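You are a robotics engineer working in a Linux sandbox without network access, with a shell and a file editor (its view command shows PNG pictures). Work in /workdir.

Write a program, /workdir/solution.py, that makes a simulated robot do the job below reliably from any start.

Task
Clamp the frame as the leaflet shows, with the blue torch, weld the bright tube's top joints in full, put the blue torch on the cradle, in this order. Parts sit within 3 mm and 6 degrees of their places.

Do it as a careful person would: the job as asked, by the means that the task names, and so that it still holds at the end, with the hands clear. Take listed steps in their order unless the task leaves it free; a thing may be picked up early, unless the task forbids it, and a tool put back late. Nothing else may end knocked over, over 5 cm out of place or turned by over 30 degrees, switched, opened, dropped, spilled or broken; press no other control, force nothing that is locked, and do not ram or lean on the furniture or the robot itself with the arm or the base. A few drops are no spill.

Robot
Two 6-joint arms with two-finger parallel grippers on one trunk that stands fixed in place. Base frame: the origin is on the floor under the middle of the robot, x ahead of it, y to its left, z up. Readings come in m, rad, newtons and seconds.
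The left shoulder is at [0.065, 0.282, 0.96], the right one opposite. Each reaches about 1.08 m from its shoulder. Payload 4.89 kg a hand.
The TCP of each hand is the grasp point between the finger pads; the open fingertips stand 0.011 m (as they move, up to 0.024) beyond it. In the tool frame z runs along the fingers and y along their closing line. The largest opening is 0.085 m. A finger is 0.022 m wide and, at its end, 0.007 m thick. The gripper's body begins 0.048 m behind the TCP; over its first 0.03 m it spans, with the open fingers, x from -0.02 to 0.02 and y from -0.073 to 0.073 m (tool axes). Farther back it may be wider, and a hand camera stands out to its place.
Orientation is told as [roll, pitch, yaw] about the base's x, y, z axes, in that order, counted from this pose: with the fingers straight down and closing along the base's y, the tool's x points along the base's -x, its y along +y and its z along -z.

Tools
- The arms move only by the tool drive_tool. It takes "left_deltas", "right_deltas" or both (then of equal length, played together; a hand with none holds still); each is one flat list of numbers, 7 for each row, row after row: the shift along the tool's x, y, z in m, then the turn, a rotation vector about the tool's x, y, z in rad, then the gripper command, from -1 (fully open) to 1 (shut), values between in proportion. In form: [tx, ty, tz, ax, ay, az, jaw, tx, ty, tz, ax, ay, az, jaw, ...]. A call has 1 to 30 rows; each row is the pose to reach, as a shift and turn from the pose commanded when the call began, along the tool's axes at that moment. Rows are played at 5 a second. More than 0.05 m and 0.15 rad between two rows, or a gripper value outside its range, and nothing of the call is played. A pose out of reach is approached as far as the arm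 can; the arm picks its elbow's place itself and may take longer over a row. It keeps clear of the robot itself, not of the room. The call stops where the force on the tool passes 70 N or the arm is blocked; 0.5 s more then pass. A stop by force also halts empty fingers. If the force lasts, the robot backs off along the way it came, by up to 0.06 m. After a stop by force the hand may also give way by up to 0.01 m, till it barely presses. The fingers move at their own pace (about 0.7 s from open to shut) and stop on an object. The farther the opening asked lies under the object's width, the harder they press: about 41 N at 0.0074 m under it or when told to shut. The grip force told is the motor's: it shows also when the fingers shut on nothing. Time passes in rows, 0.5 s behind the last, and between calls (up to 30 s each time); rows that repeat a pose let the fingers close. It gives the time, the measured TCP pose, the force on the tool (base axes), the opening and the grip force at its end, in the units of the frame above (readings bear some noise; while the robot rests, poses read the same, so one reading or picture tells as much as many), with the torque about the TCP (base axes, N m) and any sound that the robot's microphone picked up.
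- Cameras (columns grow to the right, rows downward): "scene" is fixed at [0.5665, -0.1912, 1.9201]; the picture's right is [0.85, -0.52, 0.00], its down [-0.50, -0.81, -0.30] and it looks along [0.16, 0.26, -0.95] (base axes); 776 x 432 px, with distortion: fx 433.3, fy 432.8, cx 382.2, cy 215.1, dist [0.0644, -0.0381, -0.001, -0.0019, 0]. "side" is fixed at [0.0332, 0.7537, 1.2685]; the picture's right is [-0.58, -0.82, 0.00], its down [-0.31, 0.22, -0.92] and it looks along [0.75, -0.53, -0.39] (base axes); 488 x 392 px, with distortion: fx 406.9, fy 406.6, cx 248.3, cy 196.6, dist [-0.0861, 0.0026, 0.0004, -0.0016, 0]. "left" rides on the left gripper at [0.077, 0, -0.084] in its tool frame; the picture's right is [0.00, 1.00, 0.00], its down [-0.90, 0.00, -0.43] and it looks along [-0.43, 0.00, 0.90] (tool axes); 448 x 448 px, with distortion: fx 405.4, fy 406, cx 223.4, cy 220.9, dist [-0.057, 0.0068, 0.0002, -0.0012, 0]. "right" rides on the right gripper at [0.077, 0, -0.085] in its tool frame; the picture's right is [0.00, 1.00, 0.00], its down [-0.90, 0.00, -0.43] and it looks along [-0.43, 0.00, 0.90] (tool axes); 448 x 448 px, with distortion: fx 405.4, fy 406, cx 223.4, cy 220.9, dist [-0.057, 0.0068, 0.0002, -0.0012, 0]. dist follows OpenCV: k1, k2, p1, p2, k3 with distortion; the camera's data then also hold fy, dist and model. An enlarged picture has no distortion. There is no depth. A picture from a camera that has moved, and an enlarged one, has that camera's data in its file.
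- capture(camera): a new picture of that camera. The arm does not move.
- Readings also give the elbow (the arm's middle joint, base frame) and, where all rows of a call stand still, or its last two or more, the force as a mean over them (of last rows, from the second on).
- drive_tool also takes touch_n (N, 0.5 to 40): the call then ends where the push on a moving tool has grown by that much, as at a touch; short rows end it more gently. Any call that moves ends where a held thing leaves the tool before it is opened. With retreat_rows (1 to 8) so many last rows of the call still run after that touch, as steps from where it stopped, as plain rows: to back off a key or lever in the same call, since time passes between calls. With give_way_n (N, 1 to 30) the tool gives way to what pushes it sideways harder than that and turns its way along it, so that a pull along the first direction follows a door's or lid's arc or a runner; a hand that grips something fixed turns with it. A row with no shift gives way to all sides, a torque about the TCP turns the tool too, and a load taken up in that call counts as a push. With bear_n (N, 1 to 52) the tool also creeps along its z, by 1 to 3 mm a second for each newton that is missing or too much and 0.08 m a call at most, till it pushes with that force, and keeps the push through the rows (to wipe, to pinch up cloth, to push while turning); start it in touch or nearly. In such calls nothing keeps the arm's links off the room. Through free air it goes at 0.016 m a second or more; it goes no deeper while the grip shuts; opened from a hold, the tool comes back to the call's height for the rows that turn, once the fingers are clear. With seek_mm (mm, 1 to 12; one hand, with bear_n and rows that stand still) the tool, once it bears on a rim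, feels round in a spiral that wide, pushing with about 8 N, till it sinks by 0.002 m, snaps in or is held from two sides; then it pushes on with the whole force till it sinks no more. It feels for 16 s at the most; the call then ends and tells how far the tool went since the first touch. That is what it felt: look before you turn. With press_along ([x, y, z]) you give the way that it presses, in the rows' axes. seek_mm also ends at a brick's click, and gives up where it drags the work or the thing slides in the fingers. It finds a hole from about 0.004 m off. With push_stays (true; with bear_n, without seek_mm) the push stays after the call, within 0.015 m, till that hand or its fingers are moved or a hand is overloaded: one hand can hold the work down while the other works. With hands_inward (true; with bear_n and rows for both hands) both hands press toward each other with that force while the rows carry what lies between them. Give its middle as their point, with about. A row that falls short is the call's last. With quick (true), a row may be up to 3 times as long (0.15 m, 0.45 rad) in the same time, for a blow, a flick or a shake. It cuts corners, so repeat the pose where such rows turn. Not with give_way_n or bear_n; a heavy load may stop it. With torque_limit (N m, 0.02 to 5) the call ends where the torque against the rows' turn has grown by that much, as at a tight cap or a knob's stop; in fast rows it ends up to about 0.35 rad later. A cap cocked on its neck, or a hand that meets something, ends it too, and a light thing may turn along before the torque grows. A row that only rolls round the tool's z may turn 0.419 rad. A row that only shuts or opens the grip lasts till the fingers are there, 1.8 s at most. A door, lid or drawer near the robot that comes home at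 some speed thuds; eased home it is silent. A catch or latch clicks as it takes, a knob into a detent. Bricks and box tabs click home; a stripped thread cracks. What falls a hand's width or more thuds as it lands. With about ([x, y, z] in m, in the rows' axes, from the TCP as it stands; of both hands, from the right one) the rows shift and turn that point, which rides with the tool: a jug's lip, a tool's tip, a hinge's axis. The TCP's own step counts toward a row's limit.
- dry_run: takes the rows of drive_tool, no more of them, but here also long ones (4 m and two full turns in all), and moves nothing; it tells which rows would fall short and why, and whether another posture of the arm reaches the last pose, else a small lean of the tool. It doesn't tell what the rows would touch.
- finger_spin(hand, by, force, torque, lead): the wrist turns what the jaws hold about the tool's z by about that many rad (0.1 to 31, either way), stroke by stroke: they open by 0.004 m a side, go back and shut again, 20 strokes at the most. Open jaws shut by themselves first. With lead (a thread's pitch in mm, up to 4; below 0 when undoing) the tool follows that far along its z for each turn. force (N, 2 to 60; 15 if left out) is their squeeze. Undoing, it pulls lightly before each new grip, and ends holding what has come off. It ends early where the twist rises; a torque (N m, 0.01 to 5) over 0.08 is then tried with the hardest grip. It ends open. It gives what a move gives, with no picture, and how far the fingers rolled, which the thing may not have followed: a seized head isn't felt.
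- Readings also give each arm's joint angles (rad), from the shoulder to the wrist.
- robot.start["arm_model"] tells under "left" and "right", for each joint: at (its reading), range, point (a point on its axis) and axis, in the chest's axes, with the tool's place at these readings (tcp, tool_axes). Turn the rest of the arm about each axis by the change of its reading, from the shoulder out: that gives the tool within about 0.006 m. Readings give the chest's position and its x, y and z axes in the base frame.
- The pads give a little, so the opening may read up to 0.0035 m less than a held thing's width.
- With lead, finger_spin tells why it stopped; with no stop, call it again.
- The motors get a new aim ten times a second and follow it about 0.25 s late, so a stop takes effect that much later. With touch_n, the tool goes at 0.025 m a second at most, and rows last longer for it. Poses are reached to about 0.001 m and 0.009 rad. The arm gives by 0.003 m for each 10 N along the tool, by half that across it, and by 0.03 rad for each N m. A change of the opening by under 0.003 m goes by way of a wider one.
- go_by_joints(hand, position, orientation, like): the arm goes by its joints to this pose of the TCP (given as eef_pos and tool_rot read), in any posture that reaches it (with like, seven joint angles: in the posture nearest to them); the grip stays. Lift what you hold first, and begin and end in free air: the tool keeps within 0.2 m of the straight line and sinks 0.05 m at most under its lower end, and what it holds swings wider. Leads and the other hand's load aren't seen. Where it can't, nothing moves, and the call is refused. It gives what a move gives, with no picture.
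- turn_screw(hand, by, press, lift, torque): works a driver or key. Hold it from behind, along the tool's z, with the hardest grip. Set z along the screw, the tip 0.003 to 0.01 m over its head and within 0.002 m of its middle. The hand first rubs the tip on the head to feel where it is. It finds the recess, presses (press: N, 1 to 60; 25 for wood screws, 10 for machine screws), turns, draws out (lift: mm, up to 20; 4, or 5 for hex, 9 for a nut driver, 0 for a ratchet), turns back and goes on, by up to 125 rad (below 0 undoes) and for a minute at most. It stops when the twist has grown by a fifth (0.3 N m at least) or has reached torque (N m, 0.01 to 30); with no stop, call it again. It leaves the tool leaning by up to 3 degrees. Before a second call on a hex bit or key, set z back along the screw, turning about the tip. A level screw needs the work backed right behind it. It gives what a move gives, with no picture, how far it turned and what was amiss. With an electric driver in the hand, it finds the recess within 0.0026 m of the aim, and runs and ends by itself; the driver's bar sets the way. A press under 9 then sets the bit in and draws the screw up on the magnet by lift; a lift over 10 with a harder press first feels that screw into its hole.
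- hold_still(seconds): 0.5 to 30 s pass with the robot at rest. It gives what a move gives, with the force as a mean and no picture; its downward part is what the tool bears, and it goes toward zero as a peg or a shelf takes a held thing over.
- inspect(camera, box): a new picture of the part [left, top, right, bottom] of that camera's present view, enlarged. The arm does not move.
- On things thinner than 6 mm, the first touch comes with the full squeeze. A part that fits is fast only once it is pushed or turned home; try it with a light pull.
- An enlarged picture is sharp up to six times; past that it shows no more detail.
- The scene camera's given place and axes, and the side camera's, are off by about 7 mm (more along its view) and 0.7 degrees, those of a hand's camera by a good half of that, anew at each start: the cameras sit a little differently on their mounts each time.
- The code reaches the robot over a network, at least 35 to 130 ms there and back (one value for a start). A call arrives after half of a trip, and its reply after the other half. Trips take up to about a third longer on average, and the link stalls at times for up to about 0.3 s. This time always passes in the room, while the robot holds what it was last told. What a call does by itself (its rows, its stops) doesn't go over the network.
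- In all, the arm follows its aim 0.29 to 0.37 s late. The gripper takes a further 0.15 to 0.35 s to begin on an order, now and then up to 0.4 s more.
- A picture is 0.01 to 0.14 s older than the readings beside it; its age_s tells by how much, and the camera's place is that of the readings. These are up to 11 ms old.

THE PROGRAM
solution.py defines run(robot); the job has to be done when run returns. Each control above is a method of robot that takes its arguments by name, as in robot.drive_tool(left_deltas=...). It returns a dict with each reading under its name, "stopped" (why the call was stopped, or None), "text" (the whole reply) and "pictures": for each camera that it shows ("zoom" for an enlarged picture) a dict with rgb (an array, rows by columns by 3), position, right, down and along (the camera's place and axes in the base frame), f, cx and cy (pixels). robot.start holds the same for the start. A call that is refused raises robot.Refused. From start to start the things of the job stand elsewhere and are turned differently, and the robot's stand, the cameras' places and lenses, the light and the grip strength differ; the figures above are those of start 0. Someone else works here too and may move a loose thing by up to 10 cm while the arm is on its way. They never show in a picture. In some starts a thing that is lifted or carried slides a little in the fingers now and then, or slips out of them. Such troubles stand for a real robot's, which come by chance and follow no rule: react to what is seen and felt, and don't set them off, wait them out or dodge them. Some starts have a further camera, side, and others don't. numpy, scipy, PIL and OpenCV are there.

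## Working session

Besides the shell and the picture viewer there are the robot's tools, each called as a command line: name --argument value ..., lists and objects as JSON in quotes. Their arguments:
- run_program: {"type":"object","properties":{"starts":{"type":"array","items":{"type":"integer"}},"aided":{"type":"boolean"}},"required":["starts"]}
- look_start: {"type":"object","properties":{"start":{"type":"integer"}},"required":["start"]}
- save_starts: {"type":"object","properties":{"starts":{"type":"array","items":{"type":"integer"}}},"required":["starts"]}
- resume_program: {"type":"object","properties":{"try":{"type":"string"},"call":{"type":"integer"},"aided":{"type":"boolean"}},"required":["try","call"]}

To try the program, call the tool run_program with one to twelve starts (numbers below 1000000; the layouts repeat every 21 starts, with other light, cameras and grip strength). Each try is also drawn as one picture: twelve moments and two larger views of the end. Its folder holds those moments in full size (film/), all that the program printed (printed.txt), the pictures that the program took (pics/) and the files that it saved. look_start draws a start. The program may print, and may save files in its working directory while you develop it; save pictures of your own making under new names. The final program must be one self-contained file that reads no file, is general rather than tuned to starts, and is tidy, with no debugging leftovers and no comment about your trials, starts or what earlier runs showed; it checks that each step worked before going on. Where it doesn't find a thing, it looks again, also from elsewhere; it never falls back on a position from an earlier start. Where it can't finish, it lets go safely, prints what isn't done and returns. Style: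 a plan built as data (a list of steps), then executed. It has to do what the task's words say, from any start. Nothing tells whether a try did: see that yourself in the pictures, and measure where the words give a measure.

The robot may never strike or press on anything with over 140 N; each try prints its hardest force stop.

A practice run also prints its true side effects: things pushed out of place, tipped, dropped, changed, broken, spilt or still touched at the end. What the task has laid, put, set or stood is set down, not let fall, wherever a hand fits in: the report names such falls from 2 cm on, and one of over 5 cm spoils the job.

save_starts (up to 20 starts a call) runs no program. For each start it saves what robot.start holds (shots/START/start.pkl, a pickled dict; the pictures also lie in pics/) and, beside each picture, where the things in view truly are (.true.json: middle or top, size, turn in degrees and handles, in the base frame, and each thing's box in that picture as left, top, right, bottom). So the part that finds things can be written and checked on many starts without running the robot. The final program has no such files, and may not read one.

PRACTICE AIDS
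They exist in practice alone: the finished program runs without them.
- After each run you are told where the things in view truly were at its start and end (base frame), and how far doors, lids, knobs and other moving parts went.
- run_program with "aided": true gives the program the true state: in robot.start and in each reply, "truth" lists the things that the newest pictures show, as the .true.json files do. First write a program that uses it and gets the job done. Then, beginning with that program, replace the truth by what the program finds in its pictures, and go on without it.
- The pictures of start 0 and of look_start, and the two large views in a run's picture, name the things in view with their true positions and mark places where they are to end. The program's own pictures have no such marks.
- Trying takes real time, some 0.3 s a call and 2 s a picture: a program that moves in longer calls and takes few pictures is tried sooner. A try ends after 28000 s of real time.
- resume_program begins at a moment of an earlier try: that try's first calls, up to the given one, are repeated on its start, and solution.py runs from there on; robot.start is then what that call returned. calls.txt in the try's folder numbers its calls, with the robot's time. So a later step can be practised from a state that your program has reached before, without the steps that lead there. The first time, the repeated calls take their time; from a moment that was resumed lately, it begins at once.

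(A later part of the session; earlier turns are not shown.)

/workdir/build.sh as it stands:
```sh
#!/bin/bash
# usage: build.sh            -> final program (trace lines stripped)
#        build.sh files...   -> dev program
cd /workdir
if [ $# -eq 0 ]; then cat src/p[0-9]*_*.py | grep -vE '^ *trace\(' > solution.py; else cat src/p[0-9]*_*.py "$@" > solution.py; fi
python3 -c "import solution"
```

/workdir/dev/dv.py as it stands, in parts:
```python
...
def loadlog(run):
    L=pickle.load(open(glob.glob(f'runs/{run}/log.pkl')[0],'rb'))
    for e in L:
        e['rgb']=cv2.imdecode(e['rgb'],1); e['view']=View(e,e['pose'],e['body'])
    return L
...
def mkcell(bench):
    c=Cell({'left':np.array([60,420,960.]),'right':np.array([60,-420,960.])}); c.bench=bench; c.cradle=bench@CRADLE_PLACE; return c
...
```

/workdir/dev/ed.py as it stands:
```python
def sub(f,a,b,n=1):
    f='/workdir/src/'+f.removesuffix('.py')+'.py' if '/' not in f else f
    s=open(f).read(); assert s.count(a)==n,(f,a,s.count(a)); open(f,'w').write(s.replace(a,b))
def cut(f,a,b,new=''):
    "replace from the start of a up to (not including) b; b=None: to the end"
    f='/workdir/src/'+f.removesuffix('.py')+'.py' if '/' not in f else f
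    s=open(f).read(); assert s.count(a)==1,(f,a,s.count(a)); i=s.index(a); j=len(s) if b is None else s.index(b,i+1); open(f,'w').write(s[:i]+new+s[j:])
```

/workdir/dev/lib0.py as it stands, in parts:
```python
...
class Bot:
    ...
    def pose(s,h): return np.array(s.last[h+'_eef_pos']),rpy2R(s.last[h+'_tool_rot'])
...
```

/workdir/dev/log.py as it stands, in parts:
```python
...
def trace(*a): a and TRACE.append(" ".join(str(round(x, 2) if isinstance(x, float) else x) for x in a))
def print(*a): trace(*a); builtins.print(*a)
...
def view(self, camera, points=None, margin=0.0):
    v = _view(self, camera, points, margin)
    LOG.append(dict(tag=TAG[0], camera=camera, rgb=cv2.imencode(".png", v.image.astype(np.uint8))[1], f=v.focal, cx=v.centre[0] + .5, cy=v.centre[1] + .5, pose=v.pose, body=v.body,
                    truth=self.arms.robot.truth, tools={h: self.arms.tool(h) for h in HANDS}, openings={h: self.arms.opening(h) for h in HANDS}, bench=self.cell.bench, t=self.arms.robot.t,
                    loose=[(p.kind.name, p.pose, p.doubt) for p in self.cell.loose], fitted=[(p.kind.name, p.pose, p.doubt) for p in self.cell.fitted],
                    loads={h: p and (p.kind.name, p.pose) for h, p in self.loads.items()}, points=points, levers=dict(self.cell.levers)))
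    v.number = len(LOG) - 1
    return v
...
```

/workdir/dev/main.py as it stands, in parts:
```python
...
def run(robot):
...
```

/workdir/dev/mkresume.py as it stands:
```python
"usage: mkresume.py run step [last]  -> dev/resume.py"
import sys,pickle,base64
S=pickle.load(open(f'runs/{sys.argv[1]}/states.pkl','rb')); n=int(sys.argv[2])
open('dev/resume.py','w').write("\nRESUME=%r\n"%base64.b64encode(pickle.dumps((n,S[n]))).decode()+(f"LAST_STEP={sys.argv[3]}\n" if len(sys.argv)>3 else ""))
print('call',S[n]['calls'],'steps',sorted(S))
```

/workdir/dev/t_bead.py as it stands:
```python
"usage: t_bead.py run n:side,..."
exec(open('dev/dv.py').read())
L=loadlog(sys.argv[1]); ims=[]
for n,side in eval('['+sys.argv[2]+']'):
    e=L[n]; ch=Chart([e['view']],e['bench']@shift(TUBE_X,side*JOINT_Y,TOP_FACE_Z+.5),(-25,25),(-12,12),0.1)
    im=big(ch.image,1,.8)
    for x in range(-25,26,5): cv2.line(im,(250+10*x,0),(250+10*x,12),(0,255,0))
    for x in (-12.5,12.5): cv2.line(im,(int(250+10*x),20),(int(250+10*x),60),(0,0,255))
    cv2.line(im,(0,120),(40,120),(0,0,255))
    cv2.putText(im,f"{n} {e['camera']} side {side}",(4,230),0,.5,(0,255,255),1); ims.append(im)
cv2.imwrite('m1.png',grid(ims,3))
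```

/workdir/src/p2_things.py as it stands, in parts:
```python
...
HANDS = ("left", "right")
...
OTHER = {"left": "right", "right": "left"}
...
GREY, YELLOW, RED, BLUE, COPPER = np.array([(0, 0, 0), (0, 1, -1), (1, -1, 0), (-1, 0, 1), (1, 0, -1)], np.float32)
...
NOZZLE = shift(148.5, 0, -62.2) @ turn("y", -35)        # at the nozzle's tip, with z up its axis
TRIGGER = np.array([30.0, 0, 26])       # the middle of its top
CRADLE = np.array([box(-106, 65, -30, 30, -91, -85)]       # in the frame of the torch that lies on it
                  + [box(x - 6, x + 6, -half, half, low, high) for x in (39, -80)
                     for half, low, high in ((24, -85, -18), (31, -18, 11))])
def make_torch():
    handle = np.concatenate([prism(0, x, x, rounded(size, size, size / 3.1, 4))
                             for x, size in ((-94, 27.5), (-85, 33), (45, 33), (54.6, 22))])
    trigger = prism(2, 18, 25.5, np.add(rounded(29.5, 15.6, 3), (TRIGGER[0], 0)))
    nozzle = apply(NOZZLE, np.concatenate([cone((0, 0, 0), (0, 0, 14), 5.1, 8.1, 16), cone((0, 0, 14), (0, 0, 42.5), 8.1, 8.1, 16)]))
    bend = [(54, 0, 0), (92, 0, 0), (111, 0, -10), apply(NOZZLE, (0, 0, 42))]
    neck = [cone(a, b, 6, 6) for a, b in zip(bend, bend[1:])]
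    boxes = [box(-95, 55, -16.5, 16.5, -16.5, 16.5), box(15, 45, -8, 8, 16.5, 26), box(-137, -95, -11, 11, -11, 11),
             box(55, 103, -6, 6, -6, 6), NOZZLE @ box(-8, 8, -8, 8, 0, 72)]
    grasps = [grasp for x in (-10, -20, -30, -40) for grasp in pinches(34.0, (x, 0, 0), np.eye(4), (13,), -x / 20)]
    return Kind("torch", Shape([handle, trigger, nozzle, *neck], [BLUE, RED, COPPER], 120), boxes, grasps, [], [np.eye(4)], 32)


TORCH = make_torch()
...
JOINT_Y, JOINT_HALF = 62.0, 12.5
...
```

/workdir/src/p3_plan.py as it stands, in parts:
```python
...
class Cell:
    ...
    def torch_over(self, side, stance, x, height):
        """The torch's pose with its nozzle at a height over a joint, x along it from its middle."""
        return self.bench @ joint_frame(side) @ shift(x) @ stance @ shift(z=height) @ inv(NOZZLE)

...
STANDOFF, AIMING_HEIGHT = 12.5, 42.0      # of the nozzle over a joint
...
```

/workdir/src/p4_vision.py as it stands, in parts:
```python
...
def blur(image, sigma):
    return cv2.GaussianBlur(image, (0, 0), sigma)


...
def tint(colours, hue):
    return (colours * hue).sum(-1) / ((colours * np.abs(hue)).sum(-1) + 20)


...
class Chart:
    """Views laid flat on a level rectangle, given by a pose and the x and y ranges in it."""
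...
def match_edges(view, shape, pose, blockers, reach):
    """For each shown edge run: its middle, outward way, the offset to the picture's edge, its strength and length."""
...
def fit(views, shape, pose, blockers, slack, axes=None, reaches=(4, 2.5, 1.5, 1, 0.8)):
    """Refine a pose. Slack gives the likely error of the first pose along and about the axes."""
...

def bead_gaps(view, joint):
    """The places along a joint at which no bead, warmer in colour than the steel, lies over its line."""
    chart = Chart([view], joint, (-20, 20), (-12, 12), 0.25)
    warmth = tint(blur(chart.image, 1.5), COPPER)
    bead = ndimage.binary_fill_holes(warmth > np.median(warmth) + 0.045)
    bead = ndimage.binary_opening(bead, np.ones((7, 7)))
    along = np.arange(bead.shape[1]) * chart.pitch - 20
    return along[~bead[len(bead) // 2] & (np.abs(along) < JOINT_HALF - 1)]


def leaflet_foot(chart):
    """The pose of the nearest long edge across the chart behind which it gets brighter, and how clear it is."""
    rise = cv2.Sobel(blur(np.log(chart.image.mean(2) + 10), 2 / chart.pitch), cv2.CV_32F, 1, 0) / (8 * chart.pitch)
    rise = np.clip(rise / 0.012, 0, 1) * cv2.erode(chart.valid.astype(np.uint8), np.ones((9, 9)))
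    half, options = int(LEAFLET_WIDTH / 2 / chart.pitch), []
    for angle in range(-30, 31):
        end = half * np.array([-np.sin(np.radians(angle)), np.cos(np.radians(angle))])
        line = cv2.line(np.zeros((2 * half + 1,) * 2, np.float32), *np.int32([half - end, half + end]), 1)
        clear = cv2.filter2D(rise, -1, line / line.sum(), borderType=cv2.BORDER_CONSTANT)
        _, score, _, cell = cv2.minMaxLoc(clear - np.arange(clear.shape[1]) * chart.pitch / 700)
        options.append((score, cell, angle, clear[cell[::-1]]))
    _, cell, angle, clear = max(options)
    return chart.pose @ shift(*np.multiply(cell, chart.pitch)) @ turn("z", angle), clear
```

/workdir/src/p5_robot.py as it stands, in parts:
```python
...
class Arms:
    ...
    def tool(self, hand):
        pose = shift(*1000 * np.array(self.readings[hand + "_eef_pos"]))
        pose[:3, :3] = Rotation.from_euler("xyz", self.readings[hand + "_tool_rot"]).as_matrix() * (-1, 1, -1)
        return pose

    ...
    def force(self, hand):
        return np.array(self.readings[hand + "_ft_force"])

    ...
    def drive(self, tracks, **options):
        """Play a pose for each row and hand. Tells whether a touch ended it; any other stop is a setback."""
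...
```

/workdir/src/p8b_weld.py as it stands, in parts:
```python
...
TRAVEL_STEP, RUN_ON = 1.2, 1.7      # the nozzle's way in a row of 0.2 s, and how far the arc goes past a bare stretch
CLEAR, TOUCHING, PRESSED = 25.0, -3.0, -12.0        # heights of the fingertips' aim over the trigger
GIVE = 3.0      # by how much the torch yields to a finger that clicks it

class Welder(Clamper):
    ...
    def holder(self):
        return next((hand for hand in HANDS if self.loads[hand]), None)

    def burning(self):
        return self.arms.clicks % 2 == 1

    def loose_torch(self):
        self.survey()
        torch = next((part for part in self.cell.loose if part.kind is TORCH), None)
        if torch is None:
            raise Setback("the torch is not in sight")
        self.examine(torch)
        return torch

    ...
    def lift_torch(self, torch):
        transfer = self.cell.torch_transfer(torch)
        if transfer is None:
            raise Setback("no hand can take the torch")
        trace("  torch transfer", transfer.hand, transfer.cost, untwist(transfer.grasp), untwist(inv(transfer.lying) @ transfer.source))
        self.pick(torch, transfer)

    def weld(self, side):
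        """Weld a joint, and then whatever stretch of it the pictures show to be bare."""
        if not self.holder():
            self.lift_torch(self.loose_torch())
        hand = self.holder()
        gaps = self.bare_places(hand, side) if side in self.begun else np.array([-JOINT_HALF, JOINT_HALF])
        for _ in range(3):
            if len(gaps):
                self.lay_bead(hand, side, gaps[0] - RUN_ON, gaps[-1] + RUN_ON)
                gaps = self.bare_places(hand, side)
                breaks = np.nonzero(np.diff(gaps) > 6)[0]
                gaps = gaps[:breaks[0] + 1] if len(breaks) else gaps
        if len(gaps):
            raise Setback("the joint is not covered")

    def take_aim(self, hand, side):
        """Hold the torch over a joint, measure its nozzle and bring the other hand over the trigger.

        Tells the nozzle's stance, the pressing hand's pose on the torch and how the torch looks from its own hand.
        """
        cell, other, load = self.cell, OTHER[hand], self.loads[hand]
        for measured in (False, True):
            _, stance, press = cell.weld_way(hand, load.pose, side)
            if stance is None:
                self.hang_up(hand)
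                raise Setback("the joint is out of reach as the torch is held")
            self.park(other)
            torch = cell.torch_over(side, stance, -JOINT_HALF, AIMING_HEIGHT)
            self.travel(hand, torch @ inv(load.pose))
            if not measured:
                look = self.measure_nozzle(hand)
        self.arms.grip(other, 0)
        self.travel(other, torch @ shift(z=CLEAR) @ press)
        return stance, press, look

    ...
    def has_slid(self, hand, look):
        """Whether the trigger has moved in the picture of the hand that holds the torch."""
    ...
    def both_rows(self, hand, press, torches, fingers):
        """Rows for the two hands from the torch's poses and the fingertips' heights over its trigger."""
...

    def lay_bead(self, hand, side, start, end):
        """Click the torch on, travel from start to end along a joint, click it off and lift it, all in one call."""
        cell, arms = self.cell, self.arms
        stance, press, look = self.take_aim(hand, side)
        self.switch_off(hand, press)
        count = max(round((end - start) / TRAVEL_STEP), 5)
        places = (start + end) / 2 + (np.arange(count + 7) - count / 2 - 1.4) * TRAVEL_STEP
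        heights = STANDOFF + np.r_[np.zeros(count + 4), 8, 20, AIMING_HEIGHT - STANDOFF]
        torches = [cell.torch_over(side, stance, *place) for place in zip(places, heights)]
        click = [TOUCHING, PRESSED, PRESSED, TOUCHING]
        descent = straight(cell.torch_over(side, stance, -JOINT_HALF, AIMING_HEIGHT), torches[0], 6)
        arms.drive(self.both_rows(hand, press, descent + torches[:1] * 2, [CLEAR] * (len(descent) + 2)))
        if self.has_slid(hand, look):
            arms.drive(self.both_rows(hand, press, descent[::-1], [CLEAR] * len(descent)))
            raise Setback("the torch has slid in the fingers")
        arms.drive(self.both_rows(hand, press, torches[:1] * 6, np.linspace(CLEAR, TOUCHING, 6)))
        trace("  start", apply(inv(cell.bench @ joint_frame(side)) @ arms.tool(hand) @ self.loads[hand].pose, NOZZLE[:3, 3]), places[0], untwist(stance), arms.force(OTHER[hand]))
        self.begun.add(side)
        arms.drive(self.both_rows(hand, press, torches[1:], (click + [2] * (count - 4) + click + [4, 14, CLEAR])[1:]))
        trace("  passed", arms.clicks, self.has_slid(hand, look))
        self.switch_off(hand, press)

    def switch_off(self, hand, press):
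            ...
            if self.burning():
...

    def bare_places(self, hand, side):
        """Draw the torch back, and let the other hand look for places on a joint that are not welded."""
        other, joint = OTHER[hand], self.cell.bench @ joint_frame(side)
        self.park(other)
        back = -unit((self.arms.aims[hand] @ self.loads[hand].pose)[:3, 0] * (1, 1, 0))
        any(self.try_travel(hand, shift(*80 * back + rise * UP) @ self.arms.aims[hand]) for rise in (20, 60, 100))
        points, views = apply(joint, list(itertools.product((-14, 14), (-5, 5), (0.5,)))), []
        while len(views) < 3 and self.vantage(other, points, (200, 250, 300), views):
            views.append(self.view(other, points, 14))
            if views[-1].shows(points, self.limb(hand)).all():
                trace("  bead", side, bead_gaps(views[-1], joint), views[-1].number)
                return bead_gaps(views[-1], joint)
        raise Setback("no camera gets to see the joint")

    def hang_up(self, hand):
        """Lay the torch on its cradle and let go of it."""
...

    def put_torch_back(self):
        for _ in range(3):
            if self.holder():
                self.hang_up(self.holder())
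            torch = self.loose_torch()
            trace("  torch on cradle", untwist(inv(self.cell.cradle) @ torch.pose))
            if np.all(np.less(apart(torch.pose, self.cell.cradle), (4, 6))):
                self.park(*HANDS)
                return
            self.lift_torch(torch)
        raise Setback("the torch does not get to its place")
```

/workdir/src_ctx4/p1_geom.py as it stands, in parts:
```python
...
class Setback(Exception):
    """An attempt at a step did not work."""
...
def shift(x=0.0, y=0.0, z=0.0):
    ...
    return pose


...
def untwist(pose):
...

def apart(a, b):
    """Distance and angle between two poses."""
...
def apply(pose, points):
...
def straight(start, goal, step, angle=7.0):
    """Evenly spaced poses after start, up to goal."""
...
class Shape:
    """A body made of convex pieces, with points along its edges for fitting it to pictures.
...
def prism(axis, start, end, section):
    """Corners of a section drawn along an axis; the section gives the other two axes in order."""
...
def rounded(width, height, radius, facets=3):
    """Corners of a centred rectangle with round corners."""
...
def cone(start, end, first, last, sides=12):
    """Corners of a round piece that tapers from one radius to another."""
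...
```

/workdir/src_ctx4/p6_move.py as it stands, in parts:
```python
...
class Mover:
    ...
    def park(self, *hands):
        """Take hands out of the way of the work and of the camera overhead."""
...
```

View /workdir/m1.png

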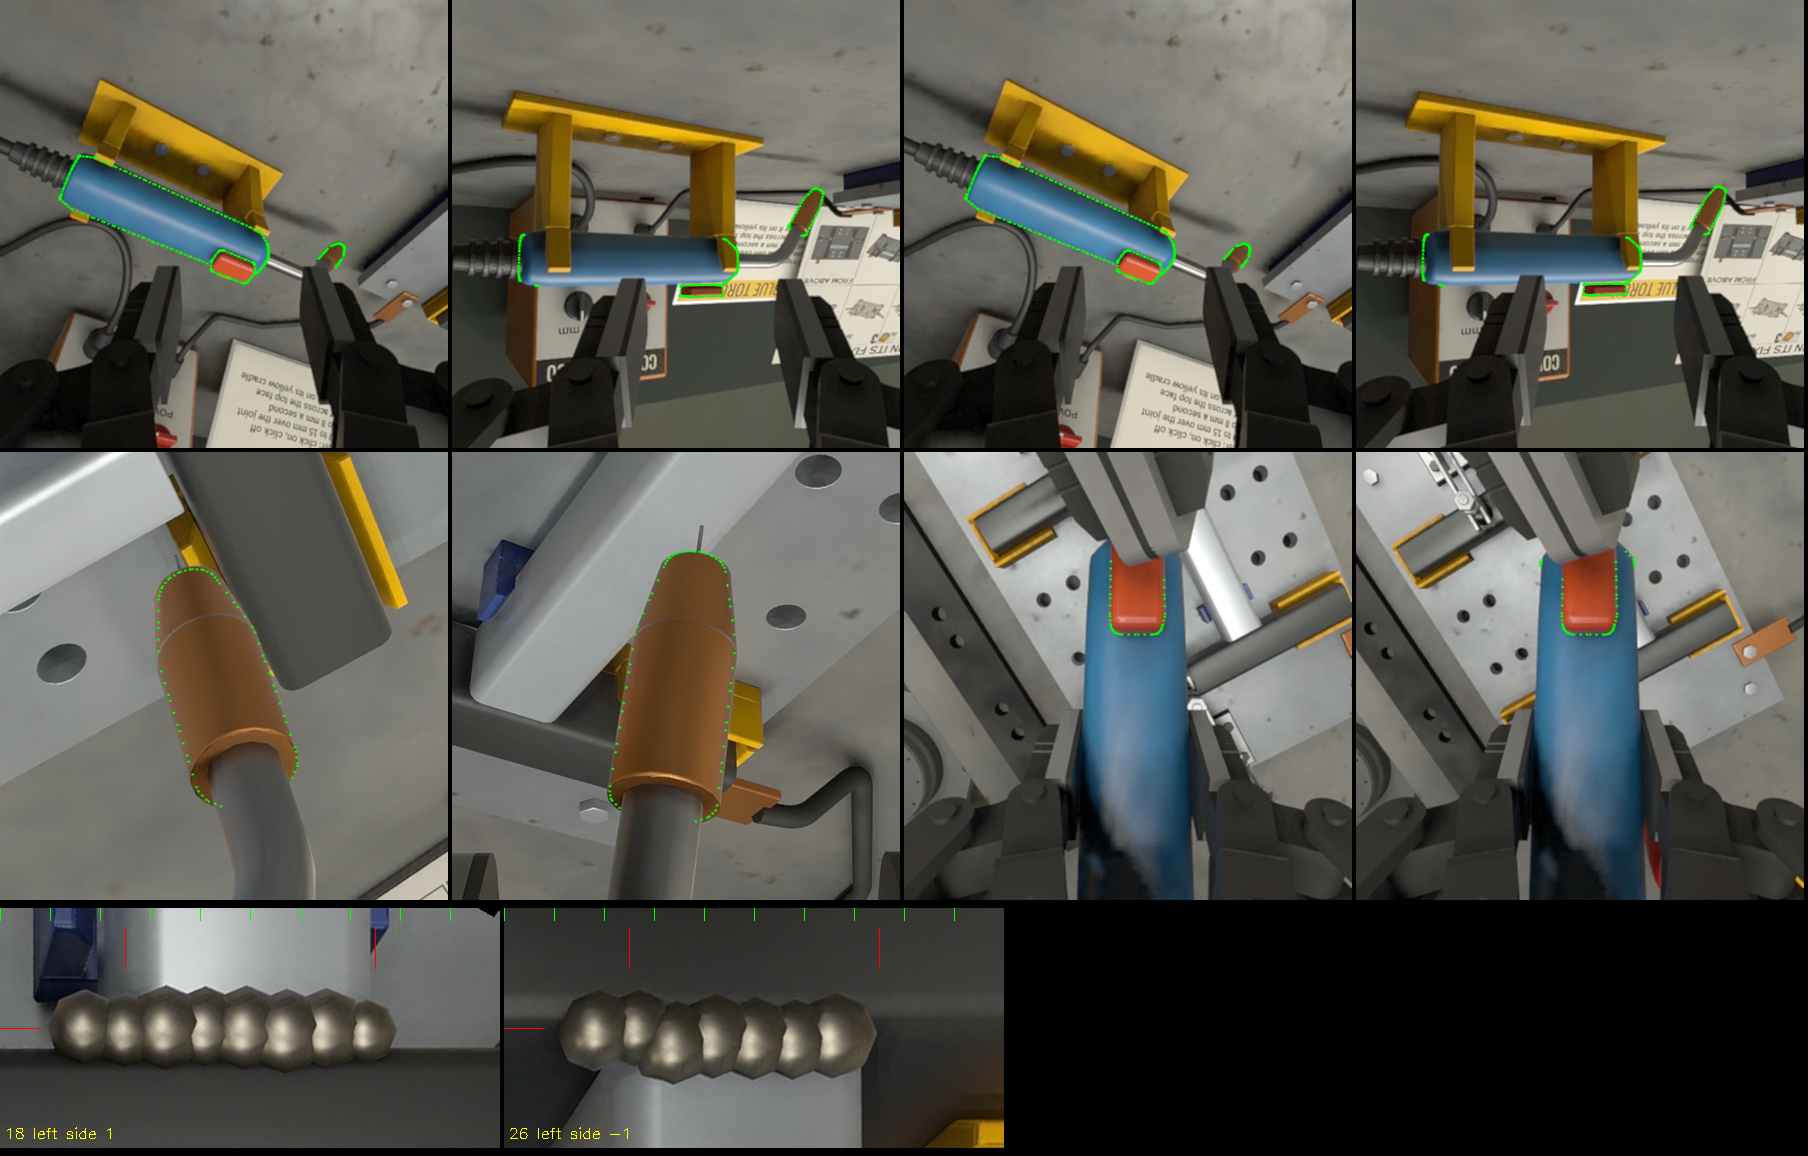

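```bash
cd /workdir; cat > dev/t_tres.py <<'EOF'
exec(open('dev/dv.py').read())
import matplotlib
L=loadlog('019_start0'); rows=[]
def add(ns,T,e0):
    c=mkcell(e0['bench']); bl=c.cradle@CRADLE
    views=[L[n]['view'] for n in ns]
    f=fit(views,TORCH.shape,T,bl,(1,1,1,1,1,1)); print(ns,round(f.support,2))
    for v in views:
        m,o,off,st,ln,ti=match_edges(v,TORCH.shape,f.pose,bl,2.0)
        rows.append(np.c_[apply(inv(f.pose),m),o@f.pose[:3,:3],off,st,ln,ti])
T=[p for k,p,d in L[10]['loose'] if k=='torch'][0]
add((3,4),T,L[3]); add((8,9),T,L[3])
for ns,m in (((12,13,14,15),17),((20,21,22,23),25)):
    add(ns,L[ns[0]]['tools']['right']@L[m]['loads']['right'][1],L[3])
R=np.concatenate(rows); np.set_printoptions(precision=2)
for lo,hi in ((-99,-93),(-93,-86),(-86,-84),(-84,-50),(-50,0),(0,14),(14,44),(44,46),(46,54),(54,60),(110,130),(130,140),(140,160)):
  for name,sel in (('side',np.abs(R[:,3])<.5),('end',np.abs(R[:,3])>=.5)):
    for top in (0,1):
      k=(R[:,0]>lo)&(R[:,0]<=hi)&sel&((R[:,2]>17.5)==top)
      if k.sum(): print(lo,hi,name,'trig' if top else '',k.sum(),'len',R[k,8].sum().round(),'off',np.percentile(R[k,6],(20,50,80)),'str',R[k,7].mean().round(2),'tinted',R[k,9].mean().round(2))
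EOF
sed -i '/import matplotlib/d' dev/t_tres.py; python3 dev/t_tres.py
```

```text
(3, 4) 0.52
(8, 9) 0.56
(12, 13, 14, 15) 0.72
(20, 21, 22, 23) 0.66
-99 -93 side  2 len 10.0 off [-0.54 -0.44 -0.34] str 1.0 tinted 1.0
-99 -93 end  62 len 243.0 off [-1.71 -0.58  0.22] str 1.0 tinted 1.0
-93 -86 side  13 len 62.0 off [-0.71 -0.26  0.  ] str 1.0 tinted 1.0
-86 -84 side  4 len 23.0 off [-0.11  0.01  0.18] str 1.0 tinted 1.0
-84 -50 side  28 len 202.0 off [-0.8  -0.31  0.06] str 1.0 tinted 1.0
-50 0 side  36 len 260.0 off [-0.54 -0.43 -0.23] str 1.0 tinted 1.0
0 14 side  14 len 101.0 off [-0.39 -0.25 -0.04] str 0.99 tinted 1.0
14 44 side  12 len 87.0 off [-0.54 -0.11  0.42] str 0.98 tinted 1.0
14 44 side trig 117 len 478.0 off [-0.38 -0.01  1.19] str 0.93 tinted 1.0
14 44 end trig 41 len 126.0 off [-1.06 -0.52 -0.31] str 1.0 tinted 1.0
44 46 side  8 len 33.0 off [-0.69 -0.67 -0.61] str 1.0 tinted 1.0
44 46 side trig 13 len 40.0 off [-1.77 -0.34  2.24] str 0.96 tinted 1.0
44 46 end trig 25 len 107.0 off [-0.6  -0.45 -0.32] str 0.96 tinted 1.0
46 54 end  15 len 86.0 off [-0.22 -0.01  0.11] str 1.0 tinted 1.0
54 60 end  46 len 146.0 off [-0.49 -0.19  0.16] str 0.93 tinted 1.0
110 130 side  10 len 47.0 off [0.14 0.64 1.46] str 0.77 tinted 1.0
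110 130 end  46 len 264.0 off [-0.75  0.07  0.37] str 0.85 tinted 1.0
130 140 side  14 len 68.0 off [0.01 0.27 0.45] str 0.82 tinted 1.0
130 140 end  42 len 284.0 off [-0.36 -0.13  0.24] str 1.0 tinted 1.0
140 160 side  43 len 96.0 off [-0.51 -0.04  0.38] str 0.85 tinted 1.0
140 160 end  72 len 380.0 off [-0.39  0.14  0.59] str 0.97 tinted 1.0
```

```bash
cd /workdir; cat > dev/t_topt.py <<'EOF'
exec(open('dev/dv.py').read())
L=loadlog('019_start0'); c=mkcell(L[3]['bench']); bl=c.cradle@CRADLE
T=[p for k,p,d in L[10]['loose'] if k=='torch'][0]
sets=[((3,4),T),((8,9),T),((29+1,29+2),T@shift(1,-1,0)),((0,),T)]
sets+=[(ns,L[ns[0]]['tools']['right']@L[m]['loads']['right'][1]) for ns,m in (((12,13,14,15),17),((20,21,22,23),25))]
print([(n,e['camera']) for n,e in enumerate(L)][26:])
sets[2]=((len(L)-2,len(L)-1),sets[2][1])
def shape(p):
    handle=np.concatenate([prism(0,x,x,rounded(s,s,s/p['k'],4)) for x,s in ((p['x0'],p['s0']),(p['x1'],p['s']),(p['x2'],p['s']),(p['x3'],p['s3']))])
    trigger=np.concatenate([prism(2,z,z,np.add(rounded(p['tl']-d,p['tw']-d,3),(30,0))) for z,d in ((p['tz0'],0),(p['tz']-p['tb'],0),(p['tz'],2*p['tb']))])
    nozzle=apply(NOZZLE,np.concatenate([cone((0,0,0),(0,0,p['nl']),p['r0'],p['r1'],16),cone((0,0,p['nl']),(0,0,p['nh']),p['r1'],p['r1'],16)]))
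    bend=[(54,0,0),(92,0,0),(111,0,-10),apply(NOZZLE,(0,0,42))]
    return Shape([handle,trigger,nozzle,*[cone(a,b,6,6) for a,b in zip(bend,bend[1:])],cone((-137,0,0),(-94,0,0),7,p['tail'])],[BLUE,RED,COPPER],120)
def score(p):
    s=shape(p); return np.array([fit([L[n]['view'] for n in ns],s,T,bl,(1,1,1,1,1,1),reaches=(2,1.2,0.8)).support for ns,T in sets])
p=dict(k=3.1,x0=-93.3,s0=26,x1=-86,s=32.3,x2=45,x3=54.4,s3=22,tl=28.6,tw=15.4,tz0=18,tz=25.5,tb=1,nl=14,r0=5.1,r1=8.1,nh=42.5,tail=11)
steps=dict(k=.3,x0=.6,s0=2,x1=2,s=.4,x2=2,x3=.5,s3=2,tl=.5,tw=.4,tz0=1,tz=.5,tb=.7,nl=1.5,r0=.3,r1=.2,nh=.7,tail=2)
best=score(p); print(best); t=time.time()
for it in range(2):
  for k,d in steps.items():
    for sg in (1,-1):
        imp=False
        while time.time()-t<500:
            q=dict(p); q[k]+=sg*d; s=score(q)
            if s.sum()>best.sum()+.005: p,best,imp=q,s,True
            else: break
        if imp: break
  print({k:round(v,1) for k,v in p.items()},best.round(2),time.time()-t)
EOF
timeout 570 python3 -u dev/t_topt.py
```

```text
[(26, 'left'), (27, 'right'), (28, 'left'), (29, 'scene'), (30, 'scene'), (31, 'scene'), (32, 'right'), (33, 'right')]
[0.6 0.6 0.6 0.8 0.7 0.7]
{'k': 3.1, 'x0': -93.9, 's0': 24, 'x1': -88, 's': 31.9, 'x2': 45, 'x3': 54.4, 's3': 22, 'tl': 29.1, 'tw': 15.4, 'tz0': 19, 'tz': 26.0, 'tb': 1, 'nl': 15.5, 'r0': 5.4, 'r1': 8.1, 'nh': 42.5, 'tail': 11} [0.7 0.7 0.7 0.9 0.7 0.7] 34.899797201156616
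{'k': 3.1, 'x0': -93.9, 's0': 24, 'x1': -88, 's': 32.3, 'x2': 45, 'x3': 54.4, 's3': 22, 'tl': 29.1, 'tw': 15.8, 'tz0': 20, 'tz': 26.5, 'tb': 1, 'nl': 17.0, 'r0': 5.4, 'r1': 7.9, 'nh': 43.2, 'tail': 11} [0.8 0.8 0.8 0.9 0.7 0.7] 67.38323998451233
```

```bash
cd /workdir; cat > /tmp/e.py <<'EOF'
exec(open('dev/ed.py').read())
cut('p2_things','    handle = np.concatenate([prism(0, x, x','    bend = ','''    handle = np.concatenate([prism(0, x, x, rounded(size, size, size / 3.1, 4))
                             for x, size in ((-93.9, 24), (-88, 32.3), (45, 32.3), (54.4, 22))])
    trigger = np.concatenate([prism(2, z, z, np.add(rounded(29.1 - less, 15.6 - less, 3), (TRIGGER[0], 0)))
                              for z, less in ((19.5, 0), (25.3, 0), (26.3, 2))])
    nozzle = apply(NOZZLE, np.concatenate([cone((0, 0, 0), (0, 0, 16), 5.3, 8, 16), cone((0, 0, 16), (0, 0, 43), 8, 8, 16)]))
''')
sub('p2_things','''    neck = [cone(a, b, 6, 6) for a, b in zip(bend, bend[1:])]
''','''    plain = [cone(a, b, 6, 6) for a, b in zip(bend, bend[1:])] + [cone((-137, 0, 0), (-94, 0, 0), 7, 11)]
''')
sub('p2_things','nozzle, *neck]','nozzle, *plain]')
cut('p4_vision','def bead_gaps','def leaflet_foot','''def bare_stretches(view, joint):
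    """The ends of each stretch of a joint at which no bead, warmer in colour than the steel, lies over its line."""
    chart = Chart([view], joint, (-20, 20), (-12, 12), 0.25)
    warmth = tint(blur(chart.image, 1.5), COPPER)
    bead = ndimage.binary_fill_holes(warmth > np.median(warmth) + 0.045)
    bead = ndimage.binary_opening(bead, np.ones((7, 7)))
    along = np.arange(bead.shape[1]) * chart.pitch - 20
    bare = along[~bead[len(bead) // 2] & (np.abs(along) < JOINT_HALF - 0.7)]
    return [(run[0], run[-1]) for run in np.split(bare, 1 + np.nonzero(np.diff(bare) > 8)[0]) if len(run)]


''')
cut('p8b_weld','    def weld(self','    def take_aim','''    def held_torch(self):
        """The hand that holds the torch, switched off; a torch that lies loose is taken up first."""
        if not self.holder():
            self.lift_torch(self.loose_torch())
        hand = self.holder()
        if self.burning():
            self.switch_off(hand, self.take_aim(hand, -1)[1])
        return hand

    def weld(self, side):
        """Weld a joint, and then whatever stretch of it the pictures show to be bare."""
        hand = self.held_torch()
        for _ in range(4):
            bare = self.see_joint(hand, side) if side in self.begun else [(-JOINT_HALF, JOINT_HALF)]
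            if not bare:
                return
            self.lay_bead(hand, side, bare[0][0] - RUN_ON, bare[0][1] + RUN_ON)
        raise Setback("the joint is not covered")

''')
sub('p8b_weld','        self.switch_off(hand, press)\n        count','        count')
sub('p8b_weld','count / 2 - 1.4)','count / 2 - CLICK_DELAY)')
sub('p8b_weld','GIVE = 3.0 ','CLICK_DELAY = 0.2       # in rows, from the fingertips\' touch to the click\nGIVE = 3.0 ')
sub('p8b_weld','def bare_places','def see_joint')
sub('p8b_weld','look for places on a joint that are not welded','look for stretches of a joint that are not welded')
sub('p8b_weld','bead_gaps','bare_stretches',2)
cut('p8b_weld','    def put_torch_back',None,'''    def put_torch_back(self):
        for _ in range(3):
            if self.holder() or self.burning():
                self.hang_up(self.held_torch())
            torch = self.loose_torch()
            trace("  torch on cradle", untwist(inv(self.cell.cradle) @ torch.pose))
            if np.all(np.less(apart(torch.pose, self.cell.cradle), (4, 6))):
                self.park(*HANDS)
                return
            self.lift_torch(torch)
        raise Setback("the torch does not get to its place")
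''')
EOF
python3 /tmp/e.py
cat > dev/e8.py <<'EOF'

def odd_pass(job, hand, side, places, heights):
    cell, arms = job.cell, job.arms
    stance, press, look = job.take_aim(hand, side)
    n = len(places) - 4
    torches = [cell.torch_over(side, stance, *p) for p in zip(places, heights)]
    click = [TOUCHING, PRESSED, PRESSED, TOUCHING]
    descent = straight(cell.torch_over(side, stance, -JOINT_HALF, AIMING_HEIGHT), torches[0], 6)
    arms.drive(job.both_rows(hand, press, descent + torches[:1] * 2, [CLEAR] * (len(descent) + 2)))
    job.has_slid(hand, look)
    arms.drive(job.both_rows(hand, press, torches[:1] * 6, np.linspace(CLEAR, TOUCHING, 6)))
    arms.drive(job.both_rows(hand, press, torches[1:], (click + [2] * (n - 4) + click)[1:]))
    arms.drive(job.both_rows(hand, press, [shift(z=z) @ torches[-1] for z in (10, 20, 30)], [10, 20, 25]))
    job.has_slid(hand, look); job.switch_off(hand, press)
    job.see_joint(hand, side)
def experiment(job):
    hand = job.holder()
    odd_pass(job, hand, 1, -14.4 + 1.2 * np.arange(29), np.clip(10 + 0.8 * np.arange(29), 0, 30))
    odd_pass(job, hand, -1, -14 + 0.35 * np.arange(31), [12.5] * 31)
    odd_pass(job, hand, -1, 0 + 1.2 * np.arange(16), [8.5] * 16)
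    odd_pass(job, hand, 1, -14.4 + 1.2 * np.arange(29), [12.5] * 29)
EOF
python3 dev/mkresume.py 019_start0 11; ./build.sh dev/log.py dev/main.py dev/resume.py dev/e8.py
```

```text
call 333 steps [10, 11, 12, 13, 14]
```

resume_program --try "019_start0" --call 333 --aided true

```text
start 0: the program ran to its end; ended at 984 s after 103 calls; force stops 0; side effects: small torch is still touched; picture: runs/020_start0/film.png
truly, at the start (base frame, m): yellow nest middle [0.671, 0.374, 0.756], turned -94.0 degrees; yellow nest middle [0.637, 0.136, 0.754], turned 10.0 degrees; yellow nest middle [0.684, 0.306, 0.756], turned -89.0 degrees; yellow nest middle [0.771, -0.178, 0.756], turned -105.0 degrees; dark beam middle [0.833, 0.452, 0.752], turned 153.0 degrees; dark beam middle [0.915, 0.582, 0.752], turned -172.0 degrees; bright tube middle [0.677, 0.494, 0.752], turned 114.0 degrees; blue torch middle [0.925, -0.259, 0.806], turned -90.0 degrees; cradle top [0.925, -0.27, 0.813], turned -90.0 degrees; right fixture clamp lever middle [0.817, -0.113, 0.833], turned to 60.0 degrees (shut 0.0, open 60.0); right fixture clamp arm middle [0.817, -0.018, 0.861], turned to 80.0 degrees (shut -2.0, open 82.0); left fixture clamp arm middle [0.817, 0.218, 0.861], turned to 80.0 degrees (shut -2.0, open 82.0); left fixture clamp lever middle [0.817, 0.313, 0.833], turned to 60.0 degrees (shut 0.0, open 60.0); blue torch trigger middle [0.925, -0.24, 0.853], slid to -0.0 (shut 0.0, open 0.005)
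truly, at the end (base frame, m): yellow nest middle [0.923, 0.175, 0.776], turned 90.0 degrees; yellow nest middle [0.767, 0.175, 0.776], turned -90.0 degrees; yellow nest middle [0.923, 0.025, 0.776], turned 90.0 degrees; yellow nest middle [0.767, 0.025, 0.776], turned -90.0 degrees; dark beam middle [0.845, 0.025, 0.79], turned 180.0 degrees; dark beam middle [0.846, 0.175, 0.79], turned 180.0 degrees; bright tube middle [0.87, 0.099, 0.79], turned 90.0 degrees; blue torch middle [0.796, 0.001, 0.961], turned -120.0 degrees; cradle top [0.925, -0.27, 0.813], turned -90.0 degrees; blue torch trigger middle [0.815, 0.033, 0.994], slid to -0.0 (shut 0.0, open 0.005); left fixture clamp arm middle [0.817, 0.19, 0.823], turned to 0.0 degrees (shut -2.0, open 82.0); left fixture clamp lever middle [0.817, 0.252, 0.871], turned to 0.0 degrees (shut 0.0, open 60.0); right fixture clamp lever middle [0.817, -0.052, 0.871], turned to 0.0 degrees (shut 0.0, open 60.0); right fixture clamp arm middle [0.817, 0.01, 0.823], turned to 0.0 degrees (shut -2.0, open 82.0); blue torch lead middle [0.85, -0.275, 0.841]; leaflet middle [1.169, 0.297, 0.872], turned -78.0 degrees
truly, parts that move: right fixture clamp lever turns from 0 (shut) to 60 (open) degrees: 60 at the start, 0 to 60 on the way, 0 at the end; right fixture clamp arm turns from -2 (shut) to 82 (open) degrees: 80 at the start, 0 to 80 on the way, 0 at the end; left fixture clamp arm turns from -2 (shut) to 82 (open) degrees: 80 at the start, 0 to 80 on the way, 0 at the end; left fixture clamp lever turns from 0 (shut) to 60 (open) degrees: 60 at the start, 0 to 60 on the way, 0 at the end; blue torch trigger slides from 0 (shut) to 5 (open) mm: -0 at the start, -0 to 0.8 on the way, -0 at the end; orange welder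 dial turns from -120 (shut) to 120 (open) degrees: -0 at the start, -0 to -0 on the way, -0 at the end; orange welder switch turns from 0 (shut) to 90 (open) degrees: 90 at the start, 90 to 90 on the way, 90 at the end
```

```bash
cd /workdir; cut -c1-200 runs/020_start0/trace.txt | grep -v "off aim"; python3 dev/t_bead.py 020_start0 "$(grep '  bead' runs/020_start0/trace.txt | awk '{printf "(%s,%s),",$NF,$2}')"
```

```text
  load 2 0.89 549 [-2.6   0.28  0.68 -0.26  2.17 -0.55] [0.1  0.26 0.17 0.2  0.08 0.29]
  nozzle 2 0.68 [ 0.29  0.76  0.59  0.32 -0.13  0.04]
  slid 0 81 810 805
   [drive_tool t=762.9] heard: click, click
  slid 0 91 759 768
  bead 1 [] 7
  load 2 0.8 519 [ 0.21 -0.43  0.07 -0.52  0.11 -0.01] [0.09 0.26 0.18 0.2  0.08 0.28]
  nozzle 2 0.6 [ 0.07  0.68  0.06  0.3  -0.01  0.02]
  slid 0 58 1274 1294
   [drive_tool t=830.8] heard: click, click
  slid 0 63 987 1018
  bead -1 [(np.float64(-1.25), np.float64(11.75))] 15
  load 2 0.79 519 [-0.32 -0.59  0.01 -0.27  0.16  0.09] [0.09 0.26 0.18 0.2  0.08 0.28]
  nozzle 2 0.52 [ 0.38  0.1   0.04  0.09 -0.12 -0.09]
  slid 0 65 1528 1549
   [drive_tool t=898.8] heard: click, click
  slid 0 37 441 468
  bead -1 [] 23
  load 2 0.78 548 [0.02 0.64 0.38 0.14 0.16 0.14] [0.09 0.23 0.18 0.2  0.08 0.25]
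  nozzle 2 0.66 [-0.94  0.9  -0.04  0.35  0.45  0.14]
  slid 0 106 1871 1957
   [drive_tool t=968.0] heard: click, click
  slid 2 144 1469 1605
  bead 1 [] 31
```

View /workdir/m1.png

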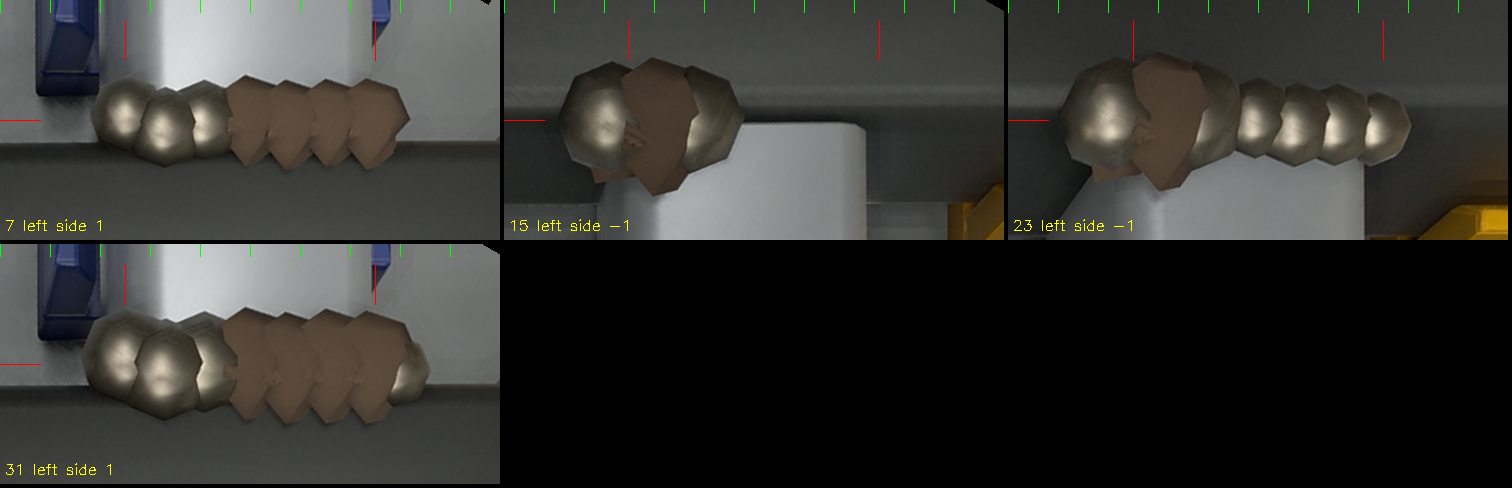

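```bash
cd /workdir; cat > dev/e8.py <<'EOF'

def experiment(job):
    cell, arms = job.cell, job.arms; hand = job.holder(); other = OTHER[hand]
    stance, press, look = job.take_aim(hand, -1)
    torch = shift(z=60) @ cell.torch_over(-1, stance, -JOINT_HALF, AIMING_HEIGHT)
    up = straight(shift(z=-60) @ torch, torch, 10)
    arms.drive(job.both_rows(hand, press, up + [torch] * 2, [CLEAR] * (len(up) + 2))); look = job.view(hand)
    def rows(fingers):
        arms.drive({hand: [torch @ inv(job.loads[hand].pose)] * len(fingers), other: [torch @ shift(z=f) @ press for f in fingers]})
    def state(tag):
        T = arms.tool(hand) @ job.loads[hand].pose
        trace(tag, "clicks", arms.clicks, "finger", (inv(T) @ arms.tool(other) @ inv(press))[:3, 3], "F", arms.force(other) @ torch[:3, :3], "nozzle", untwist(inv(torch @ NOZZLE) @ T @ NOZZLE))
    rows([15, 5, -3, -3]); state("touch")
    for deep in (2, 3):
        for depth in (-8, -9, -10, -11, -12, -13):
            before = arms.clicks
            rows([2, 2, -3] + [depth] * deep + [-3, 2, 2]); state(f"dyn {deep} {depth}")
            if arms.clicks > before and arms.clicks % 2 == 0: break
    for depth in (-12, -14, -16, -18, -20, -23):
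        rows([-3, depth, depth, depth, depth]); state(f"static {depth}")
        rows([-3, 10, 25, 25]); state("   free"); job.has_slid(hand, look)
    job.switch_off(hand, press)
EOF
./build.sh dev/log.py dev/main.py dev/resume.py dev/e8.py
```

```text
(no output)
```

resume_program --try "019_start0" --call 333 --aided true

```text
start 0: the program ran to its end; ended at 797 s after 43 calls; force stops 0; side effects: small torch is still touched; picture: runs/021_start0/film.png
truly, at the start (base frame, m): yellow nest middle [0.671, 0.374, 0.756], turned -94.0 degrees; yellow nest middle [0.637, 0.136, 0.754], turned 10.0 degrees; yellow nest middle [0.684, 0.306, 0.756], turned -89.0 degrees; yellow nest middle [0.771, -0.178, 0.756], turned -105.0 degrees; dark beam middle [0.833, 0.452, 0.752], turned 153.0 degrees; dark beam middle [0.915, 0.582, 0.752], turned -172.0 degrees; bright tube middle [0.677, 0.494, 0.752], turned 114.0 degrees; blue torch middle [0.925, -0.259, 0.806], turned -90.0 degrees; cradle top [0.925, -0.27, 0.813], turned -90.0 degrees; right fixture clamp lever middle [0.817, -0.113, 0.833], turned to 60.0 degrees (shut 0.0, open 60.0); right fixture clamp arm middle [0.817, -0.018, 0.861], turned to 80.0 degrees (shut -2.0, open 82.0); left fixture clamp arm middle [0.817, 0.218, 0.861], turned to 80.0 degrees (shut -2.0, open 82.0); left fixture clamp lever middle [0.817, 0.313, 0.833], turned to 60.0 degrees (shut 0.0, open 60.0); blue torch trigger middle [0.925, -0.24, 0.853], slid to -0.0 (shut 0.0, open 0.005)
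truly, at the end (base frame, m): yellow nest middle [0.767, 0.175, 0.776], turned -90.0 degrees; yellow nest middle [0.923, 0.025, 0.776], turned 90.0 degrees; yellow nest middle [0.767, 0.025, 0.776], turned -90.0 degrees; dark beam middle [0.845, 0.025, 0.79], turned 180.0 degrees; dark beam middle [0.846, 0.175, 0.79], turned 180.0 degrees; bright tube middle [0.87, 0.099, 0.79], turned 90.0 degrees; blue torch middle [0.812, -0.04, 1.014], turned -120.0 degrees; cradle top [0.925, -0.27, 0.813], turned -90.0 degrees; blue torch trigger middle [0.833, -0.004, 1.041], slid to -0.0 (shut 0.0, open 0.005); right fixture clamp lever middle [0.817, -0.052, 0.871], turned to 0.0 degrees (shut 0.0, open 60.0); right fixture clamp arm middle [0.817, 0.01, 0.823], turned to 0.0 degrees (shut -2.0, open 82.0); blue torch lead middle [0.862, -0.286, 0.88]; left fixture clamp arm middle [0.817, 0.19, 0.823], turned to 0.0 degrees (shut -2.0, open 82.0); left fixture clamp lever middle [0.817, 0.252, 0.871], turned to 0.0 degrees (shut 0.0, open 60.0); orange welder switch middle [1.158, -0.194, 0.88], turned to 90.0 degrees (shut 0.0, open 90.0)
truly, parts that move: right fixture clamp lever turns from 0 (shut) to 60 (open) degrees: 60 at the start, 0 to 60 on the way, 0 at the end; right fixture clamp arm turns from -2 (shut) to 82 (open) degrees: 80 at the start, 0 to 80 on the way, 0 at the end; left fixture clamp arm turns from -2 (shut) to 82 (open) degrees: 80 at the start, 0 to 80 on the way, 0 at the end; left fixture clamp lever turns from 0 (shut) to 60 (open) degrees: 60 at the start, 0 to 60 on the way, 0 at the end; blue torch trigger slides from 0 (shut) to 5 (open) mm: -0 at the start, -0 to 5 on the way, -0 at the end; orange welder dial turns from -120 (shut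) to 120 (open) degrees: -0 at the start, -0 to -0 on the way, -0 at the end; orange welder switch turns from 0 (shut) to 90 (open) degrees: 90 at the start, 90 to 90 on the way, 90 at the end
```

```bash
cd /workdir; cut -c1-200 runs/021_start0/trace.txt | grep -v "off aim\|heard"
```

```text
  load 2 0.76 580 [-1.35 -0.43 -0.6  -0.08  0.06  0.14] [0.1  0.28 0.18 0.18 0.08 0.32]
  nozzle 2 0.59 [-0.02  0.58  0.2   0.21  0.1   0.1 ]
touch clicks 0 finger [ 0.39 -0.36 -2.44] F [-0.55  0.67  0.71] nozzle [-0.2   0.49 -0.   -0.03 -0.07 -0.09]
dyn 2 -8 clicks 0 finger [1.14 0.81 0.37] F [0.41 0.25 0.17] nozzle [ 0.07 -0.97  1.   -0.03 -0.07 -0.09]
dyn 2 -9 clicks 0 finger [-0.3   0.68  2.07] F [-0.49  0.4   0.51] nozzle [-0.19 -0.   -0.2   0.03  0.05  0.09]
dyn 2 -10 clicks 0 finger [-0.92  0.94  2.01] F [-0.3   0.22  0.4 ] nozzle [ 0.72 -0.17 -0.9   0.03  0.05  0.09]
dyn 2 -11 clicks 1 finger [-0.12  0.18  2.03] F [-0.45  0.38  0.05] nozzle [-0.35 -0.32  0.3   0.03  0.05  0.09]
dyn 2 -12 clicks 2 finger [0.21 0.14 1.57] F [-0.53 -0.86  0.61] nozzle [ 0.01  0.46 -0.    0.03  0.05  0.09]
dyn 3 -8 clicks 2 finger [0.85 0.33 2.26] F [-0.11  0.47  0.9 ] nozzle [-0.29  0.17  0.2   0.03  0.05  0.09]
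dyn 3 -9 clicks 2 finger [-0.41 -0.82  2.59] F [-0.23  0.33 -0.41] nozzle [ 0.78 -0.99  0.71 -0.26 -0.3  -0.22]
dyn 3 -10 clicks 3 finger [ 0.79 -0.81  1.24] F [0.17 0.24 0.12] nozzle [-0.15  0.2  -0.   -0.08  0.05 -0.15]
dyn 3 -11 clicks 4 finger [0.03 0.76 1.87] F [-0.2  -0.94  0.23] nozzle [ 0.14 -0.9  -0.1  -0.08  0.05 -0.15]
static -12 clicks 5 finger [ 0.8  -0.2  -7.32] F [ 0.31 -0.06  4.25] nozzle [-2.72  0.64 -2.62  0.14  0.56 -0.02]
   free clicks 5 finger [ 0.4  -0.43 24.48] F [-0.32  0.2  -0.35] nozzle [ 1.42  0.6   1.71  0.14 -0.3   0.1 ]
  slid 0 28 1483 1461
static -14 clicks 6 finger [ 0.81  0.61 -8.93] F [ 0.95 -0.22  5.3 ] nozzle [-2.98  0.71 -3.51  0.26  0.51  0.11]
   free clicks 6 finger [ 0.19  0.49 24.03] F [-0.5  -0.39 -0.11] nozzle [ 0.64  0.15  0.71  0.14 -0.3   0.1 ]
  slid 0 29 1420 1397
static -16 clicks 7 finger [-0.3  -0.91 -9.57] F [ 1.56 -0.79  6.22] nozzle [-4.05  0.36 -4.82 -0.14  0.91  0.13]
   free clicks 7 finger [ 0.2  -0.39 23.89] F [-0.11 -0.26  0.41] nozzle [-0.41  0.16  0.1  -0.26  0.05  0.18]
  slid 0 30 1327 1303
static -18 clicks 8 finger [-0.2  -0.69 -9.51] F [ 1.47 -1.16  5.91] nozzle [-4.37  0.47 -5.72  0.14  0.96 -0.07]
   free clicks 8 finger [-1.66  0.93 26.07] F [-0.85 -0.6  -0.6 ] nozzle [ 0.07 -0.7  -0.4  -0.08  0.05 -0.21]
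  slid 0 32 1162 1136
static -20 clicks 9 finger [-0.57  0.61 -9.62] F [ 1.29 -0.76  7.37] nozzle [-5.18  0.35 -6.41  0.32  1.14 -0.17]
   free clicks 9 finger [ 0.47 -0.25 25.24] F [-0.89  1.35  0.11] nozzle [ 0.   -0.3  -0.5   0.14  0.05 -0.19]
  slid 0 40 1600 1574
static -23 clicks 10 finger [  1.63  -0.21 -10.02] F [ 1.99  0.71 11.53] nozzle [-7.52  0.26 -7.9   0.32  1.54 -0.29]
   free clicks 10 finger [ 0.77  0.43 25.08] F [ 0.04 -0.09  0.03] nozzle [ 0.19  0.38  0.1   0.14  0.05 -0.19]
  slid 0 37 1631 1610
```

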